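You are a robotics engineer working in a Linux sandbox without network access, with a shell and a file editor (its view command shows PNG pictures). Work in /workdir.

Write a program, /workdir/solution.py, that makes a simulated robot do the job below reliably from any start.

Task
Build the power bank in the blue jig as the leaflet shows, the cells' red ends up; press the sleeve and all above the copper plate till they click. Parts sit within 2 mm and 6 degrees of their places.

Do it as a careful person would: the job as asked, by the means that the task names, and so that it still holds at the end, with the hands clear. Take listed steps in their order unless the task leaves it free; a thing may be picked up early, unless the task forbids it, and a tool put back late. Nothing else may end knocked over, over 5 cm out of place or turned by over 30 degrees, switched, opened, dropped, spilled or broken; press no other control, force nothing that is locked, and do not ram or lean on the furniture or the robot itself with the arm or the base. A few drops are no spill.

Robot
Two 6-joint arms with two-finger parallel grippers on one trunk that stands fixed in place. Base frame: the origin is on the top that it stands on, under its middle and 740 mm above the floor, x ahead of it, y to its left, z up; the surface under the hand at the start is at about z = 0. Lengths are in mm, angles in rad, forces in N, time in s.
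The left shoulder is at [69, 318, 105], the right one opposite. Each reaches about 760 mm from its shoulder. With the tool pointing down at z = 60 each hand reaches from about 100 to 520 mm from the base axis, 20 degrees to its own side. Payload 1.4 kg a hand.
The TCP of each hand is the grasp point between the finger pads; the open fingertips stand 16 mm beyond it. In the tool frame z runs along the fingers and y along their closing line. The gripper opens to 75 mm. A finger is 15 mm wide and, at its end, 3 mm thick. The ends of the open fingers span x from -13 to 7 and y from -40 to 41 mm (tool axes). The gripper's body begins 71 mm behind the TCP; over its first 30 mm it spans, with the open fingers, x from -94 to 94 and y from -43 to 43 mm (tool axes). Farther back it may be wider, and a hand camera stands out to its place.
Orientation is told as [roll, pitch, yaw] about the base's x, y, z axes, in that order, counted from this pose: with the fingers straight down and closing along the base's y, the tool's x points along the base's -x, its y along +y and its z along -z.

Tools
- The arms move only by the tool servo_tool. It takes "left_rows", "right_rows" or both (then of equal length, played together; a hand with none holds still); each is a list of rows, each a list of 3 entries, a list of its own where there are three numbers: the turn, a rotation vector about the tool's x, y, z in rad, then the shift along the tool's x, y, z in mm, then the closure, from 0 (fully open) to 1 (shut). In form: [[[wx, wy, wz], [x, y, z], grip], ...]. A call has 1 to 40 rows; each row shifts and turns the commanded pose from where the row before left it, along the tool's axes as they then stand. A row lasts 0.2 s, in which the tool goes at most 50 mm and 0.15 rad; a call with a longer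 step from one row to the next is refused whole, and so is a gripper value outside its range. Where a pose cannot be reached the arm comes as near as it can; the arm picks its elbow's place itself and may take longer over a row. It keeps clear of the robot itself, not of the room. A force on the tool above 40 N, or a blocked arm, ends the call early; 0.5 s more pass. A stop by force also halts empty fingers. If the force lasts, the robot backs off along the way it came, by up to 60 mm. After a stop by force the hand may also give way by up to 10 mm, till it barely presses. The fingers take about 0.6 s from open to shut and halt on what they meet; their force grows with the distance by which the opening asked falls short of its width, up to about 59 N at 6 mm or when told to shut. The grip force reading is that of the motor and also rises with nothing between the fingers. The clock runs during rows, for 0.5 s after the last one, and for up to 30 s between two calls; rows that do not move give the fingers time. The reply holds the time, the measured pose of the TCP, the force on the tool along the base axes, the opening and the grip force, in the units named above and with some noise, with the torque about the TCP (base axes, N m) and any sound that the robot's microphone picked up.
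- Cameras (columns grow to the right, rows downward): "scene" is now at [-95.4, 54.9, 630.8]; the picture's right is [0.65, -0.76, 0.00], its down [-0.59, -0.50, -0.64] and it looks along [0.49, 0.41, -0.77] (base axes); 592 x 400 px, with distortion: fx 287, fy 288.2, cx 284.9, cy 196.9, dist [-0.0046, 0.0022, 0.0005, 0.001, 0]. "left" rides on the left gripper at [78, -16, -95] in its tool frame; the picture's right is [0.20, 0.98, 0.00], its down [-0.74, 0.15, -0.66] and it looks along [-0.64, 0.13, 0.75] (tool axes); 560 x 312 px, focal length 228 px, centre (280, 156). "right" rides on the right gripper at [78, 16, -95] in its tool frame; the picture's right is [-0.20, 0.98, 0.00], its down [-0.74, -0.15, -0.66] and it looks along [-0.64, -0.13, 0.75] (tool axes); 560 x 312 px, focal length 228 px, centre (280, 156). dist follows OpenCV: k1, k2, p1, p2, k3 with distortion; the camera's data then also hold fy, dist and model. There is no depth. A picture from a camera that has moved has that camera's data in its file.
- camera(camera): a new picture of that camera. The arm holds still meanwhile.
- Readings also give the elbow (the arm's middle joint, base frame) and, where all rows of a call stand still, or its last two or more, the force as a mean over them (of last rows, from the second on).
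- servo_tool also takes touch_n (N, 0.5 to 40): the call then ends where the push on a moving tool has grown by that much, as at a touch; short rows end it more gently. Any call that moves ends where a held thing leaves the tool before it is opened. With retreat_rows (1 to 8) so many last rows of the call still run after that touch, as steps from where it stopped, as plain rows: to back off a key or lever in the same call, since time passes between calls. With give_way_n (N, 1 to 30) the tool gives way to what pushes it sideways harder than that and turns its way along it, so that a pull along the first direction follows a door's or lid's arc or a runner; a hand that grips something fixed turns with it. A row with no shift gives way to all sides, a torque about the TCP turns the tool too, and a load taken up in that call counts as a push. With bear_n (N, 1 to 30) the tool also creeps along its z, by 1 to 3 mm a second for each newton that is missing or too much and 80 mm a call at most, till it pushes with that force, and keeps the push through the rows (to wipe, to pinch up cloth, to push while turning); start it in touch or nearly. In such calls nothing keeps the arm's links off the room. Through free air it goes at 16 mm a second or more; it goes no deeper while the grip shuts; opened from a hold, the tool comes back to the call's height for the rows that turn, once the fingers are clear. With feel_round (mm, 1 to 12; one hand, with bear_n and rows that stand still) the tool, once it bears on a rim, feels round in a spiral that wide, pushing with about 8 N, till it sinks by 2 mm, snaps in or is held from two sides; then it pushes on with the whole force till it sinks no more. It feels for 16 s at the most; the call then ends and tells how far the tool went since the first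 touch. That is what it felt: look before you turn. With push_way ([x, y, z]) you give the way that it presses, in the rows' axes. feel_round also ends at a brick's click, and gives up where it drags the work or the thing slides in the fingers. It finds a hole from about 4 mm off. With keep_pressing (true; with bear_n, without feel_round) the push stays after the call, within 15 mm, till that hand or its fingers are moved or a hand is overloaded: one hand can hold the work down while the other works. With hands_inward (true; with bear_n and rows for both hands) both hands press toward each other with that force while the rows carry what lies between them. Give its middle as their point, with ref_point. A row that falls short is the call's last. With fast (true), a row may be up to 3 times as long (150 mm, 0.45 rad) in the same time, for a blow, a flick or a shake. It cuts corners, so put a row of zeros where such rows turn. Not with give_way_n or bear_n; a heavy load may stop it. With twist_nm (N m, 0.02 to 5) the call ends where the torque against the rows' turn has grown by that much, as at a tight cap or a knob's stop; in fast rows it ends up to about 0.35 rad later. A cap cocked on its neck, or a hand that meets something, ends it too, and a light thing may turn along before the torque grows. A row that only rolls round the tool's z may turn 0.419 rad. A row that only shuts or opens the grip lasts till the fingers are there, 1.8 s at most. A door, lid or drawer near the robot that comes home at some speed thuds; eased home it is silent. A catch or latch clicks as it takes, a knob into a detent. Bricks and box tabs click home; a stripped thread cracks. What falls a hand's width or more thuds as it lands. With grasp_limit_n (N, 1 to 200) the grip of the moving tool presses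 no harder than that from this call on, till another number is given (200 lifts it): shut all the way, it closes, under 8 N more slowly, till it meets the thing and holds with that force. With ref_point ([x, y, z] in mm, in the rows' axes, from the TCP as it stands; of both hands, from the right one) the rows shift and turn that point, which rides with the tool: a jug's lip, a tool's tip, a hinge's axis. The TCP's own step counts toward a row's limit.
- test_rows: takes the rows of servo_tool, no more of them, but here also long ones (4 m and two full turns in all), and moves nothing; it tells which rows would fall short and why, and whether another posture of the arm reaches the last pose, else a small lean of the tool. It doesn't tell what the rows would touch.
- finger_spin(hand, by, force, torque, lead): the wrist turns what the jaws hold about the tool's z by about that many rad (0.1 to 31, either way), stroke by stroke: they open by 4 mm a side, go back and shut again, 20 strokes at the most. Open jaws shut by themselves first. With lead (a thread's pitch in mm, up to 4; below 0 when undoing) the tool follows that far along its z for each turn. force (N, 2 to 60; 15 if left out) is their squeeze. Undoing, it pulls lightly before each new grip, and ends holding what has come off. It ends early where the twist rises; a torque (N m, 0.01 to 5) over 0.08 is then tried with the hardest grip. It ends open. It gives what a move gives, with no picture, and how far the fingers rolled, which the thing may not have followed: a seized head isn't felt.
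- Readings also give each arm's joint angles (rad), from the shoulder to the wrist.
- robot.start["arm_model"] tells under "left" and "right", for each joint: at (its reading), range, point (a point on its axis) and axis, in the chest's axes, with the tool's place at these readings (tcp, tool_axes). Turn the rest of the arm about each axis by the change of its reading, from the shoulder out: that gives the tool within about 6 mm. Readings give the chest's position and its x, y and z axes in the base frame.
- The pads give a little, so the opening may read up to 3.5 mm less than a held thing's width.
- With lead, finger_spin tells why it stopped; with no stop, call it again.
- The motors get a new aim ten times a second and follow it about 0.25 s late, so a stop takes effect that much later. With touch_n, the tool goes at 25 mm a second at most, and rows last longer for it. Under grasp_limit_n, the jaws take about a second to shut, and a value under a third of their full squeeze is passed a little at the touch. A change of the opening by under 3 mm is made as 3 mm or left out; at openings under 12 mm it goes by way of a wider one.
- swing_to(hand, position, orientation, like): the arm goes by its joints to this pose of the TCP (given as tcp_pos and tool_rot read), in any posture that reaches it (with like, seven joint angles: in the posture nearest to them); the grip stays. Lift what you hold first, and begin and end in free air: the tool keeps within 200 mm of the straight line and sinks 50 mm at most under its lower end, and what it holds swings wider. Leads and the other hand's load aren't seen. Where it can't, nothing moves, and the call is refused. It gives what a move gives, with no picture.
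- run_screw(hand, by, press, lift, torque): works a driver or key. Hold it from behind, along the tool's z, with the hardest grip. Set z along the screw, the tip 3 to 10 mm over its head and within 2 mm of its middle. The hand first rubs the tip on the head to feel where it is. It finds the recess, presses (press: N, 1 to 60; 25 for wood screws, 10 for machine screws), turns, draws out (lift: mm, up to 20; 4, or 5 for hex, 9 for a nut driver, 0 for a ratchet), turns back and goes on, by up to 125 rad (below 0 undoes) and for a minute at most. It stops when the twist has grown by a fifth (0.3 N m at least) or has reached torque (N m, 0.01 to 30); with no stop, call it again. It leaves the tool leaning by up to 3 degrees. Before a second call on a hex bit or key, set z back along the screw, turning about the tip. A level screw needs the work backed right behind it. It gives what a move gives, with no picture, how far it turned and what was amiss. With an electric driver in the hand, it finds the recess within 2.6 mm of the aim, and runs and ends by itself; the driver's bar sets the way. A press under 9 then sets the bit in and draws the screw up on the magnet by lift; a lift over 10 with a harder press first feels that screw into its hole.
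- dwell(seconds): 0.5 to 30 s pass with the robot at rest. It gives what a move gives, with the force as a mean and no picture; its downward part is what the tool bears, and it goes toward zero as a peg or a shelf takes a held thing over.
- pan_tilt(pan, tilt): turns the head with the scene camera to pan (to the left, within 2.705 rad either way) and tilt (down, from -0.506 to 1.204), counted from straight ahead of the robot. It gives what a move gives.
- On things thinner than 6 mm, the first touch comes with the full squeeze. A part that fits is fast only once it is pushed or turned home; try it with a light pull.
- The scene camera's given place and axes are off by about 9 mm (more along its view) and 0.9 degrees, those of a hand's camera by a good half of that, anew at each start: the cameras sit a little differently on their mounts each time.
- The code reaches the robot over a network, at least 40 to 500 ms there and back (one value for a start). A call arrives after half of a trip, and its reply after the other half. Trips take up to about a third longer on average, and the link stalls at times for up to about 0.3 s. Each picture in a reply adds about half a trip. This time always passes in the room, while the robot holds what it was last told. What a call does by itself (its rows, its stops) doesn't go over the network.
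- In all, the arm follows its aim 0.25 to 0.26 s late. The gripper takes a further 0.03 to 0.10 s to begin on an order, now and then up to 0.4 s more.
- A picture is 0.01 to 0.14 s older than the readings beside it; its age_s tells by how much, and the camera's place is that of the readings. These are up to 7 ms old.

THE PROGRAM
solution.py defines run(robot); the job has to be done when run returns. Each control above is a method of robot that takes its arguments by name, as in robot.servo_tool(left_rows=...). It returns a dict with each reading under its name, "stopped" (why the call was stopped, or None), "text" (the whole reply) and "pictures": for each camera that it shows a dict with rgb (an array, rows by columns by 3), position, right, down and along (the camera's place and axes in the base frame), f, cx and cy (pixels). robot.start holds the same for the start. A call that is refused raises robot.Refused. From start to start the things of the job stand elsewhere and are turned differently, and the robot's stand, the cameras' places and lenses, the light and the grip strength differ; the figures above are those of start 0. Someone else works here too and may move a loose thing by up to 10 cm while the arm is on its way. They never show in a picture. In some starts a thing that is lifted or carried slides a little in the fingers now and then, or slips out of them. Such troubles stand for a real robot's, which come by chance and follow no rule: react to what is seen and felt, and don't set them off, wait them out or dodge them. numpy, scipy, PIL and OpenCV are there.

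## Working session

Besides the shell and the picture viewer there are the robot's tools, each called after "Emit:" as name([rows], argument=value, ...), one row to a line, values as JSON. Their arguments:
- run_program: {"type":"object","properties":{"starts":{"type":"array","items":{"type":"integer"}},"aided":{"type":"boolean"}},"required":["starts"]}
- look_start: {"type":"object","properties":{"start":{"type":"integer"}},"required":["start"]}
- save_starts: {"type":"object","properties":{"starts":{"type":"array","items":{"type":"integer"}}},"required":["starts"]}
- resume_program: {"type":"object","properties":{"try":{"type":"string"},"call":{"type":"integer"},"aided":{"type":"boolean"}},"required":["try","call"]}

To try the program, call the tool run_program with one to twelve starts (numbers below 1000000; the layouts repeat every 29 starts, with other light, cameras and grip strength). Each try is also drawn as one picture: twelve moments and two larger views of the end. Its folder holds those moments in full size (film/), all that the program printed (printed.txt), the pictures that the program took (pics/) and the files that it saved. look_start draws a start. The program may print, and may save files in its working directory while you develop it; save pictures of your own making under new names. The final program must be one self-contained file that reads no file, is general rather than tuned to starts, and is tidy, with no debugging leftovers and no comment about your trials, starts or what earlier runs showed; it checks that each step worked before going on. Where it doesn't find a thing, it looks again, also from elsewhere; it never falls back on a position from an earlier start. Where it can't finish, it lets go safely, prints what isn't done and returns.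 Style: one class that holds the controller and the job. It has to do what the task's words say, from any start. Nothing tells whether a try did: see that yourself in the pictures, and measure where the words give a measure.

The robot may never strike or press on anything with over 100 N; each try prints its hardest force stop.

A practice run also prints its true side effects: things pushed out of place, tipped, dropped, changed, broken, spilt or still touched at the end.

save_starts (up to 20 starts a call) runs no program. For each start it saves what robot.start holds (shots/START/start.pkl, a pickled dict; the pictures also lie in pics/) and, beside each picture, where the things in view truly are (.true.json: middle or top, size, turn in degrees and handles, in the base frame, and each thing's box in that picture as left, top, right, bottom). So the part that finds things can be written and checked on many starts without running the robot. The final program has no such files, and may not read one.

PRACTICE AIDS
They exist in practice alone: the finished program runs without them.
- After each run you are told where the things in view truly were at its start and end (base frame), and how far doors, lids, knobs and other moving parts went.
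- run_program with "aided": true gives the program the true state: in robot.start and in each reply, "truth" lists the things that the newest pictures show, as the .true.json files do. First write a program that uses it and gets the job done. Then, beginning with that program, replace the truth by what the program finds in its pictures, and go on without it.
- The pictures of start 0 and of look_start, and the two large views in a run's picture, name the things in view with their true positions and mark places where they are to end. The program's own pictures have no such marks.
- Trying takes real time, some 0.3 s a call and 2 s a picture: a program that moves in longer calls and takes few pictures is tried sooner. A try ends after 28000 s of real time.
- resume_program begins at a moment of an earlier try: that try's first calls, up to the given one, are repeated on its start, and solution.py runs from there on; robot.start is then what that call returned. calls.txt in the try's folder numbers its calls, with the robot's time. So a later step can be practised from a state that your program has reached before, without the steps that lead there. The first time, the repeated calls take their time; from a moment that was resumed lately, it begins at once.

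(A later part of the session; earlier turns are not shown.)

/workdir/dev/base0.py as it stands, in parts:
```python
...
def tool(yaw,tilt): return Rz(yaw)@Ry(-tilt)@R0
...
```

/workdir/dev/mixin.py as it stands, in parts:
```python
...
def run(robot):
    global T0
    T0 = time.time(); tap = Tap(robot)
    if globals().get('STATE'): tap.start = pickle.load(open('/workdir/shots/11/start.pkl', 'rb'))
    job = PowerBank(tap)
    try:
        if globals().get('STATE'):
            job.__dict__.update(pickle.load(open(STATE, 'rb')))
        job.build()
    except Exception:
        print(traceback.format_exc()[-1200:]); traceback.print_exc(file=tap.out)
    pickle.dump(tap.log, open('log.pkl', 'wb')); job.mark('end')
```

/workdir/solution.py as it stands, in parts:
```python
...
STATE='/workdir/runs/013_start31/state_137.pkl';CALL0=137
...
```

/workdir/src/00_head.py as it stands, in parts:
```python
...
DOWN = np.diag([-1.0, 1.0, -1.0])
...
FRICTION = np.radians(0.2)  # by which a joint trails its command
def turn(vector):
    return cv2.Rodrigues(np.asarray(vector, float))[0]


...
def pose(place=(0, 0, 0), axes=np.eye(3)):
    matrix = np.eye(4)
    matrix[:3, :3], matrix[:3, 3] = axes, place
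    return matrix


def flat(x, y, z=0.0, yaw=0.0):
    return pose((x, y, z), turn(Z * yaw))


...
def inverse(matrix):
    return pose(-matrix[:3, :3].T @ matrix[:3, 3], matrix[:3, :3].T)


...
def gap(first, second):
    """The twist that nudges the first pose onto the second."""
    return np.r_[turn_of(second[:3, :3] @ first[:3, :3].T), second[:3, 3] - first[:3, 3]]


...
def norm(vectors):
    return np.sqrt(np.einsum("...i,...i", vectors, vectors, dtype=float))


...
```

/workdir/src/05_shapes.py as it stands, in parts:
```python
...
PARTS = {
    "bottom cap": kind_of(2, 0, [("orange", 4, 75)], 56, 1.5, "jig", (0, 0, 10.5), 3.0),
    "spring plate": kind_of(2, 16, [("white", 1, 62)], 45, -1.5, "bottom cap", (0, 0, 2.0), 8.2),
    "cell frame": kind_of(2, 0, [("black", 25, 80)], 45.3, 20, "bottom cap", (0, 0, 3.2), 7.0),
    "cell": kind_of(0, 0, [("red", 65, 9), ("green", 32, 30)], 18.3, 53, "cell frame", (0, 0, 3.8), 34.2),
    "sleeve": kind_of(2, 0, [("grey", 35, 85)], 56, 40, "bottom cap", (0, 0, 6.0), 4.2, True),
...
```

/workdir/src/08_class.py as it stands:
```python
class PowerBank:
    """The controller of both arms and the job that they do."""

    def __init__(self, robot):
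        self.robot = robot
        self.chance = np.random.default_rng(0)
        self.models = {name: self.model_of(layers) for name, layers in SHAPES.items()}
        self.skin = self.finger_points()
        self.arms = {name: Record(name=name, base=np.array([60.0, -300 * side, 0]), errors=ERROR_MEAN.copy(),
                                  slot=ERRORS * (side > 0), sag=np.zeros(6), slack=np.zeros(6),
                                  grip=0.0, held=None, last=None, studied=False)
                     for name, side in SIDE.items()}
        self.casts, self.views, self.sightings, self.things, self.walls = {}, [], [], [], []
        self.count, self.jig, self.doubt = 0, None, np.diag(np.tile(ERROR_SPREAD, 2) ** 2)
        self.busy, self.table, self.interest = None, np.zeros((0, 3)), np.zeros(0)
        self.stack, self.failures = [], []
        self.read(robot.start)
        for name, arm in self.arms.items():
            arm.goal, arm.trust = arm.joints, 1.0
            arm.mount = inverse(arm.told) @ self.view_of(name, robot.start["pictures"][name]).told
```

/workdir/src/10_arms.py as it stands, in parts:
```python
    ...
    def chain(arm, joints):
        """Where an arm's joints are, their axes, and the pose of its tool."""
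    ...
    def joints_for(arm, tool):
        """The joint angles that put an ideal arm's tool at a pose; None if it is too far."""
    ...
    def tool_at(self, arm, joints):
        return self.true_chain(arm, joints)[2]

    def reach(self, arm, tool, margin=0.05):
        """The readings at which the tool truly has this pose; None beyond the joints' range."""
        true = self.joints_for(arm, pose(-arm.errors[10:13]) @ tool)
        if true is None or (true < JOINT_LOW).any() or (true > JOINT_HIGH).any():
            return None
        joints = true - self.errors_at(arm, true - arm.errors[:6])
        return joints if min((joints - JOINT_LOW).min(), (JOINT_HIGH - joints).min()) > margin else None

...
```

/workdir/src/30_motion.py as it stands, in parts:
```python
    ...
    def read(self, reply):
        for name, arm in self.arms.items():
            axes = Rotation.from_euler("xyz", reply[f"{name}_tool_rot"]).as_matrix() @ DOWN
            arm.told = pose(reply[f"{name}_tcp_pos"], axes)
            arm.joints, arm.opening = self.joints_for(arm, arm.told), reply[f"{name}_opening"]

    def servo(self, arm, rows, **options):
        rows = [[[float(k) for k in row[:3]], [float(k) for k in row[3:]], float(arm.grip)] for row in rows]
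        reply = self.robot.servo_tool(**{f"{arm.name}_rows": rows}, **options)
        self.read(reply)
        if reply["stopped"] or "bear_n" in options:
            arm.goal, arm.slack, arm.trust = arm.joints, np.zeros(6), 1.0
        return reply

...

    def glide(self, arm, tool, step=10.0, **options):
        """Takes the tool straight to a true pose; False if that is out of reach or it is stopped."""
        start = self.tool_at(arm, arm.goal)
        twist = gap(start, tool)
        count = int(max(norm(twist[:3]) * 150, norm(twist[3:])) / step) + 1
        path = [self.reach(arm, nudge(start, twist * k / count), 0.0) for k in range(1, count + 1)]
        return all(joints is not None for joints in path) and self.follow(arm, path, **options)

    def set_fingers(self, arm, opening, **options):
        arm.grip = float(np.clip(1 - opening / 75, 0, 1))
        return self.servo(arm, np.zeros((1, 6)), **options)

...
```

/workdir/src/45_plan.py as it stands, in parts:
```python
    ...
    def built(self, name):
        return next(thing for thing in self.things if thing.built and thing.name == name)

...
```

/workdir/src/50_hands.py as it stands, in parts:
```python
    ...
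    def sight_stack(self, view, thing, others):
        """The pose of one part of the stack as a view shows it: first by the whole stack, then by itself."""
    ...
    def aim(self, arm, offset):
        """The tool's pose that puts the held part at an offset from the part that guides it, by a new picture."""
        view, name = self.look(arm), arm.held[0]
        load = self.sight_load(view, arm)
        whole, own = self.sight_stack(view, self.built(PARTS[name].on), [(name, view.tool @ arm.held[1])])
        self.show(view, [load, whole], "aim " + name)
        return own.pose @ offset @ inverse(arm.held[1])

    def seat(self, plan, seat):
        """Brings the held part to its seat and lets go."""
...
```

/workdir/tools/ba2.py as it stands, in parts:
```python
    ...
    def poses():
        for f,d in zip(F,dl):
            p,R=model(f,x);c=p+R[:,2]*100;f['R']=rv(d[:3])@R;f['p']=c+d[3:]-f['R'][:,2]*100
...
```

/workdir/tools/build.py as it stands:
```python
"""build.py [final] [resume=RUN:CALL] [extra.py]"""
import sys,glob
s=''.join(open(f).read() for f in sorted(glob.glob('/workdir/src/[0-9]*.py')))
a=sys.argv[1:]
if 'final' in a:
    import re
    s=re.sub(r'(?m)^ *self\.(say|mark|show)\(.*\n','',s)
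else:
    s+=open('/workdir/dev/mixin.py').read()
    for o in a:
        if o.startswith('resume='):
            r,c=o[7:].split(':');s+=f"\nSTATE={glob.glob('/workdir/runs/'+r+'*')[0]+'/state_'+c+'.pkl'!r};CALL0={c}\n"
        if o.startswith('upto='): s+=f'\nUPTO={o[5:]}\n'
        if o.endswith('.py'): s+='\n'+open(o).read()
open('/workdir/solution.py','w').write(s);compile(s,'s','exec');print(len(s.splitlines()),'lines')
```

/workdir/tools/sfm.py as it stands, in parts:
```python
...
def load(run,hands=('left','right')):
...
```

```bash
cd /workdir
python - <<'E'
import re
p='/workdir/src/30_motion.py';s=open(p).read()
a=s.index('    def servo(self');b=s.index('    def glide(self')
s=s[:a]+'''    def servo(self, arm, orders, **options):
        """Commands a series of poses. Rows count to 0.1 mm, so each makes up for the last one's rounding."""
        rows = []
        for order in orders:
            twist = gap(arm.order, order)
            for left in range(int(max(norm(twist[:3]) / 0.148, norm(twist[3:]) / 49)) + 1, 0, -1):
                spin, shift = gap(arm.order, order).reshape(2, 3) @ arm.order[:3, :3] / left
                rows.append([spin.round(4).tolist(), shift.round(1).tolist(), arm.grip])
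                arm.order = arm.order @ pose(rows[-1][1], turn(rows[-1][0]))
        for first in range(0, len(rows), 40):
            reply = self.robot.servo_tool(**{f"{arm.name}_rows": rows[first:first + 40]}, **options)
            self.read(reply)
            if reply["stopped"]:
                self.lose_track(arm)
                break
        return reply

    @staticmethod
    def lose_track(arm):
        """Takes the readings for the commanded pose, which is no longer known."""
        arm.order, arm.goal, arm.slack, arm.tracked, arm.trust = arm.told, arm.joints, np.zeros(6), False, 1.0

    def regain_track(self, arm):
        """Makes the commanded pose known again by naming one outright; the hand must be in free air."""
        place = arm.told[:3, 3].round(1)
        angles = Rotation.from_matrix(arm.told[:3, :3] @ DOWN).as_euler("xyz").round(3)
        try:
            reply = self.robot.swing_to(hand=arm.name, position=place.tolist(), orientation=angles.tolist(),
                                        like=np.insert(arm.joints, 2, 0).tolist())
        except self.robot.Refused:
            return
        self.read(reply)
        self.lose_track(arm)
        if not reply["stopped"]:
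            arm.order, arm.tracked = pose(place, Rotation.from_euler("xyz", angles).as_matrix() @ DOWN), True
            arm.goal, arm.sag, arm.trust = self.joints_for(arm, arm.order), np.zeros(6), 0.5

    def follow(self, arm, path, learn=True, **options):
        """Plays a path of readings, with commands that lead them by the joints' friction and sag.

        Returns whether it ran to its end."""
        arm.sag = arm.sag + arm.trust * (arm.goal - arm.joints) * learn
        arm.trust = 0.5 if np.abs(path[-1] - arm.goal).max() > 0.2 else max(0.2, arm.trust / (1 + arm.trust))
        orders = []
        for joints in path:
            arm.slack = np.clip(arm.slack + 2 * (joints - arm.goal), -FRICTION, FRICTION)
            arm.goal = joints
            orders.append(self.chain(arm, joints + arm.slack + arm.sag)[2])
        return not self.servo(arm, orders, **options)["stopped"]

'''+s[b:]
s=s.replace("return self.servo(arm, np.zeros((1, 6)), **options)","return self.servo(arm, [arm.order], **options)")
open(p,'w').write(s)
p='/workdir/src/08_class.py';s=open(p).read()
s=s.replace("            arm.goal, arm.trust = arm.joints, 1.0\n","            self.lose_track(arm)\n")
open(p,'w').write(s)
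p='/workdir/dev/mixin.py';s=open(p).read()
s=s.replace("            job.__dict__.update(pickle.load(open(STATE, 'rb')))\n","            job.__dict__.update(pickle.load(open(STATE, 'rb')))\n            for a in job.arms.values():\n                if not hasattr(a, 'order'): job.lose_track(a)\n")
open(p,'w').write(s)
E
cat > dev/e3.py <<'E'
D=np.array([57.3,57.3,57.3,1,1,1])
def build(self):
    arm=self.busy;name=arm.held[0];part=PARTS[name];sup=self.built(part.on)
    now=self.tool_at(arm,arm.joints)@arm.held[1]
    offset=min((pose(part.seat)@flat(0,0,0,k*np.pi) for k in (0,1)),key=lambda o:norm(gap(sup.pose@o,now)[:3]))
    say=self.say;E=8.6;self.regain_track(arm);S=Record(seat=None)
    def look():
        self.say=lambda *a:None;S.seat=self.aim(arm,offset)@arm.held[1];self.say=say
    def P(x=0,y=0,z=0,dx=0,dy=0,yaw=0):   # dx, dy: how much lower the +x / +y side is than the other
        return self.reach(arm,S.seat@pose((x,y,z),turn((-dy/45,dx/89,np.radians(yaw))))@inverse(arm.held[1]),0)
    def at(): return (gap(np.eye(4),inverse(S.seat)@self.tool_at(arm,arm.joints)@arm.held[1])*D)
    go=lambda path:self.follow(arm,path,learn=False)
    look()
    def hard(x,y,w): return [P(x,y,z,yaw=w) for z in (E+2,E,E-3,E-8,E-14,E-20,E-20,E-8,E-6)]
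    def spiral(x,y,w,R=7,n=32,deep=5): return [P(x,y,z,yaw=w) for z in (E+2,E,E-3)]+[P(x+r*np.cos(k*np.pi/4),y+r*np.sin(k*np.pi/4),E-deep,yaw=w) for k,r in enumerate(np.linspace(R,1,n))]+[P(x,y,E-6,yaw=w)]*2
    def wobble(x,y,w,R=4,n=24,deep=4,dip=2.5): return [P(x,y,z,yaw=w) for z in (E+2,E,E-2)]+[P(x+r*R*np.cos(k*np.pi/4),y+r*R*np.sin(k*np.pi/4),E-deep,r*dip*np.cos(k*np.pi/4),r*dip*np.sin(k*np.pi/4),w) for k,r in enumerate(np.minimum(1,np.linspace(2,0.1,n)))]+[P(x,y,E-6,yaw=w)]*2
    def corner(x,y,w,R=5): return [P(x-2,y-2,z,3,3,w) for z in (E+5,E+3,E+1.5,E+.5,E+.5)]+[P(x+r,y+r,E+.2,3,3,w) for r in (0,R/2,R,R)]+[P(x+R,y+R,E-1,1.5,3,w+1),P(x+R,y+R,E-2,0,3,w+1),P(x+R,y+R,E-2,0,3,w),P(x+R,y+R,E-3,0,1.5,w),P(x+R,y+R,E-4,0,0,w),P(x+R,y+R,E-6,-1,-1,w),P(x+R/2,y+R/2,E-6,0,0,w)]+[P(x,y,E-6,yaw=w)]*2
    big=lambda x,y,w:wobble(x,y,w,8,24,6,3)
    for tag,f in (('hard',hard),('wobble',wobble),('corner',corner),('spiral',spiral),('bigwob',big)):
        for x,y,w in ((0,0,0),(0,0,0),(1.2,1.2,.4),(-1.2,1.2,-.4),(1.2,-1.2,-.4),(-1.2,-1.2,.4)):
            go([P(z=E+1),P(z=E+7),P(z=E+7),P(z=E+5)]);look()
            go(f(x,y,w));a=at();say(tag,(x,y,w),a,'IN' if a[5]<E-3 else '')
    for k in range(6):
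        if at()[5]<E-3: break
        go([P(z=E+1),P(z=E+7),P(z=E+5)]);go(big(0,0,0))
    else: return
    for z in (-3,-8,-15,-25,-35,-45,-25,-8,0):
        q=P(z=z);r=self.servo(arm,[self.chain(arm,k)[2] for k in [(q+arm.goal)/2]+[q]*5]);arm.goal=q
        v=self.look(arm);whole,own=self.sight_stack(v,self.jig,[(name,v.tool@arm.held[1])])
        say('press',z,np.degrees(q-arm.joints),at(),r[arm.name+'_force'],r[arm.name+'_moment'],r['stopped'])
        if r['stopped']: break
PowerBank.build=build
E
python tools/build.py resume=013_start31:137 dev/e3.py
```

```text
1784 lines
```

Emit:
resume_program(try="013_start31", call=137)

```text
start 31: the program ran to its end; ended at 525 s after 110 calls; force stops 0; side effects: pw frame is still touched; picture: runs/017_start31/film.png
truly, at the start (base frame, mm): bottom cap middle [337.0, 18.0, 5.0], turned -94.0 degrees; spring plate middle [242.0, -183.0, 18.0], turned -84.0 degrees; cell frame middle [357.0, 307.0, 38.0], turned 88.0 degrees; round cell middle [347.0, 193.0, 33.0], turned 12.0 degrees; round cell middle [139.0, -66.0, 33.0], turned -118.0 degrees; round cell middle [98.0, 138.0, 33.0], turned 143.0 degrees; round cell middle [167.0, 326.0, 33.0], turned -171.0 degrees; round cell middle [427.0, 268.0, 33.0], turned -83.0 degrees; round cell middle [390.0, 166.0, 33.0], turned -14.0 degrees; round cell middle [349.0, 147.0, 33.0], turned -80.0 degrees; round cell middle [190.0, -36.0, 33.0], turned 170.0 degrees; copper contact plate middle [319.0, -175.0, 21.0], turned -84.0 degrees; outer sleeve middle [460.0, 175.0, 33.0], turned -90.0 degrees; charging board middle [397.0, -167.0, 21.0], turned -84.0 degrees; charge indicator middle [171.0, -191.0, 6.0], turned 48.0 degrees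; torch module middle [330.0, -83.0, 6.0], turned -32.0 degrees
truly, at the end (base frame, mm): bottom cap middle [260.0, 10.0, 17.0], turned -90.0 degrees; spring plate middle [260.0, 11.0, 17.0], turned -90.0 degrees; cell frame middle [260.0, 9.0, 57.0], turned -91.0 degrees; round cell middle [347.0, 193.0, 33.0], turned 12.0 degrees; round cell middle [139.0, -66.0, 33.0], turned -118.0 degrees; round cell middle [98.0, 138.0, 33.0], turned 143.0 degrees; round cell middle [390.0, 166.0, 33.0], turned -14.0 degrees; round cell middle [349.0, 147.0, 33.0], turned -80.0 degrees; round cell middle [190.0, -36.0, 33.0], turned 170.0 degrees; copper contact plate middle [319.0, -175.0, 21.0], turned -84.0 degrees; outer sleeve middle [460.0, 175.0, 33.0], turned -90.0 degrees; charging board middle [397.0, -167.0, 21.0], turned -84.0 degrees; charge indicator middle [171.0, -191.0, 6.0], turned 48.0 degrees; button cap middle [465.0, -150.0, 5.0], turned -135.0 degrees; top cap middle [443.0, -18.0, 13.0], turned -98.0 degrees; port cover middle [405.0, -262.0, 20.0], turned -84.0 degrees
```

```bash
cd /workdir; grep -v "PIC\|load" runs/017_start31/log.txt | cut -c1-200
```

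```text
hard (0, 0, 0) [ 0.46 -0.18 -0.09 -0.15  0.19  9.51] 
hard (0, 0, 0) [ 0.85  0.07 -0.11 -2.1   0.56  9.53] 
hard (1.2, 1.2, 0.4) [ 1.1  -0.07  0.73 -0.    3.    9.56] 
hard (-1.2, 1.2, -0.4) [ 1.01 -0.02 -0.39 -1.66  2.76  9.78] 
hard (1.2, -1.2, -0.4) [ 1.14 -0.11 -0.3   0.59  0.63  9.45] 
hard (-1.2, -1.2, 0.4) [ 1.03 -0.13  0.62 -3.08  1.21  9.88] 
wobble (0, 0, 0) [ 0.71 -0.25 -0.08 -0.14  0.17  9.18] 
wobble (0, 0, 0) [ 0.34 -0.15  0.06 -0.78 -0.33  9.11] 
wobble (1.2, 1.2, 0.4) [ 0.99 -0.23  0.53  0.47  3.4   8.71] 
wobble (-1.2, 1.2, -0.4) [ 0.91 -0.2  -0.38 -1.78  2.76  9.03] 
wobble (1.2, -1.2, -0.4) [-0.15  0.15 -0.16 -0.01 -1.05  3.58] IN
wobble (-1.2, -1.2, 0.4) [ 0.33 -0.05  0.48 -3.29 -1.03  8.54] 
corner (0, 0, 0) [-0.44 -0.26 -0.16  1.35 -1.51  3.31] IN
corner (0, 0, 0) [-0.28 -0.12 -0.13  0.8  -0.85  2.86] IN
corner (1.2, 1.2, 0.4) [-0.35  0.17  0.35  0.93 -0.38  2.93] IN
corner (-1.2, 1.2, -0.4) [-0.34 -0.14 -0.45 -0.36 -0.53  2.92] IN
corner (1.2, -1.2, -0.4) [ 1.2  -1.17 -0.58  5.29  2.56  8.59] 
corner (-1.2, -1.2, 0.4) [-0.27 -0.41  0.39  0.74 -1.08  3.32] IN
spiral (0, 0, 0) [-0.11 -0.24  0.01  0.4  -0.44  2.85] IN
spiral (0, 0, 0) [-0.36 -0.24  0.14 -0.2  -1.56  2.76] IN
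spiral (1.2, 1.2, 0.4) [-0.54 -0.17  0.46  1.34 -1.49  3.04] IN
spiral (-1.2, 1.2, -0.4) [-0.67 -0.01 -0.36 -1.88 -1.77  2.59] IN
spiral (1.2, -1.2, -0.4) [ 0.39  0.41 -0.41 -0.04 -0.62  3.44] IN
spiral (-1.2, -1.2, 0.4) [-0.25 -0.07  0.29 -0.78 -1.93  3.05] IN
bigwob (0, 0, 0) [-0.13 -0.05 -0.03 -0.   -0.94  2.96] IN
bigwob (0, 0, 0) [-0.15  0.02  0.1  -0.65 -0.98  3.19] IN
bigwob (1.2, 1.2, 0.4) [-0.23  0.06  0.14  0.58 -0.87  3.01] IN
bigwob (-1.2, 1.2, -0.4) [-0.55  0.02 -0.51 -1.19 -1.45  3.2 ] IN
bigwob (1.2, -1.2, -0.4) [ 0.08  0.08 -0.3   0.42 -0.65  3.22] IN
bigwob (-1.2, -1.2, 0.4) [ 0.24 -0.12  0.44 -1.09 -1.72  3.02] IN
  stack 0.48 404 [-0.08 -0.06 -0.33  0.42  0.39  0.58] jig 0.49 223 [ 0.   -0.01 -0.08 -0.01 -0.13  0.05]
press -3 [ 0.01  0.61  0.4  -0.73 -0.24 -0.27] [ 0.36 -0.12  0.27 -0.66  0.42  2.66] [-0.6, 0.7, 2.0] [0.11, 0.08, 0.02] None
  stack 0.46 404 [-0.09 -0.05 -0.32  0.37  0.27  0.5 ] jig 0.48 223 [-0.01 -0.01 -0.1  -0.03 -0.15  0.04]
press -8 [-0.02  0.86  1.16 -1.71 -0.24 -0.28] [ 0.37 -0.14  0.25 -0.51  0.33  2.48] [0.9, -3.1, 5.1] [0.26, 0.24, 0.1] None
  stack 0.48 404 [-0.1  -0.03 -0.33  0.2   0.21  0.28] jig 0.5 222 [-0.01 -0.01 -0.06 -0.01 -0.11  0.02]
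press -15 [-0.04  1.31  2.01 -2.91 -0.23 -0.28] [ 0.41 -0.23  0.24 -0.41  0.2   2.02] [2.9, -6.7, 10.8] [0.35, 0.31, 0.04] None
  stack 0.48 405 [-0.08 -0.01 -0.29  0.16  0.21 -0.04] jig 0.51 221 [-0.01 -0.   -0.05 -0.01 -0.12  0.  ]
press -25 [-0.06  2.39  2.72 -4.17 -0.24 -0.33] [ 0.68 -0.67  0.27 -0.15  0.25  1.59] [1.5, -5.6, 14.9] [0.3, 0.4, 0.1] None
  stack 0.47 406 [-0.09  0.02 -0.26  0.17 -0.   -0.43] jig 0.51 218 [-0.02 -0.   -0.04 -0.01 -0.15 -0.03]
press -35 [-0.07  3.39  3.48 -5.51 -0.21 -0.33] [ 0.88 -1.05  0.26  0.28  0.35  0.97] [2.7, -5.2, 18.3] [0.28, 0.55, 0.05] None
  stack 0.47 407 [-0.04  0.08 -0.23 -0.3   0.85 -1.09] jig 0.52 218 [-0.03 -0.   -0.03 -0.02 -0.18 -0.08]
press -45 [-0.09  4.42  4.   -6.88 -0.24 -0.32] [ 0.99 -1.19  0.23 -0.29 -0.02 -0.38] [2.2, -5.1, 24.5] [0.33, 0.62, 0.07] None
  stack 0.47 407 [-0.1   0.01 -0.27 -0.14  0.05 -0.3 ] jig 0.52 219 [-0.02 -0.01 -0.06 -0.01 -0.18 -0.02]
press -25 [-0.1   3.12  1.63 -3.05 -0.2  -0.28] [ 1.03 -1.35  0.18  0.37  0.1   1.14] [-1.9, 2.7, 12.0] [-0.08, 0.23, 0.07] None
  stack 0.44 437 [-0.02  0.02 -0.26 -0.05  0.44 -0.07] jig 0.5 218 [-0.01 -0.   -0.02 -0.02 -0.07  0.  ]
press -8 [-0.04  1.98 -0.47  0.05 -0.2   0.05] [ 0.95 -1.22 -0.09  0.36  0.76  1.84] [-5.5, 7.0, 2.7] [-0.21, -0.05, 0.07] None
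  stack 0.44 439 [ 0.    0.   -0.26  0.31  0.87  0.32] jig 0.51 215 [-0.01 -0.   -0.05 -0.06 -0.    0.04]
press 0 [ 0.03  0.96 -0.08 -0.04 -0.18  0.14] [ 0.58 -0.62 -0.11  0.26  1.21  5.4 ] [-3.6, 5.4, -1.2] [-0.05, -0.09, 0.03] None
== MARK 247 end cpu 7 wall 494
```

```bash
cd /workdir && python - <<'E'
import json,glob
seen={}
for f in sorted(glob.glob('shots/*/pics/*.true.json'))[:40]:
    d=json.load(open(f))
    L=d if isinstance(d,list) else d.get('things',d)
    for t in L:
        n=t.get('name')
        if n not in seen: seen[n]=t;print({k:v for k,v in t.items() if k!='box'})
E
ls view pics | head -40
```

```text
{'name': 'bottom cap', 'centre': [365.0, 407.0, 5.0], 'size': [100.0, 56.0, 10.0], 'yaw': -87.0, 'tilt': 0, 'foot_top_z': [0.0, 11.0]}
{'name': 'spring plate', 'centre': [271.0, 270.0, 18.0], 'size': [89.0, 45.0, 5.0], 'yaw': -92.0, 'tilt': 0, 'foot_top_z': [16.0, 21.0]}
{'name': 'cell frame', 'centre': [366.0, 498.0, 38.0], 'size': [89.0, 45.0, 75.0], 'yaw': 179.0, 'tilt': 0, 'foot_top_z': [0.0, 75.0]}
{'name': 'round cell', 'centre': [440.0, 686.0, 33.0], 'size': [18.0, 18.0, 65.0], 'yaw': 8.0, 'tilt': 0, 'foot_top_z': [0.0, 65.0]}
{'name': 'copper contact plate', 'centre': [349.0, 267.0, 21.0], 'size': [89.0, 45.0, 10.0], 'yaw': -92.0, 'tilt': 0, 'foot_top_z': [16.0, 27.0]}
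{'name': 'outer sleeve', 'centre': [462.0, 578.0, 33.0], 'size': [100.0, 56.0, 65.0], 'yaw': -82.0, 'tilt': 0, 'foot_top_z': [0.0, 65.0]}
{'name': 'charging board', 'centre': [427.0, 265.0, 21.0], 'size': [80.0, 40.0, 10.0], 'yaw': -92.0, 'tilt': 0, 'foot_top_z': [16.0, 26.0]}
{'name': 'charge indicator', 'centre': [159.0, 454.0, 6.0], 'size': [20.0, 20.0, 12.0], 'yaw': 107.0, 'tilt': 0, 'foot_top_z': [0.0, 12.0]}
{'name': 'torch module', 'centre': [491.0, 117.0, 6.0], 'size': [13.0, 13.0, 12.0], 'yaw': -108.0, 'tilt': 0, 'foot_top_z': [0.0, 12.0]}
{'name': 'button cap', 'centre': [115.0, 164.0, 5.0], 'size': [10.0, 10.0, 14.0], 'yaw': -119.0, 'tilt': 90, 'foot_top_z': [0.0, 10.0]}
pics:

view:
a.png
b.png
c.png
m0.png
m12.png
m18.png
m24.png
m6.png
med_left.png
med_right.png
```

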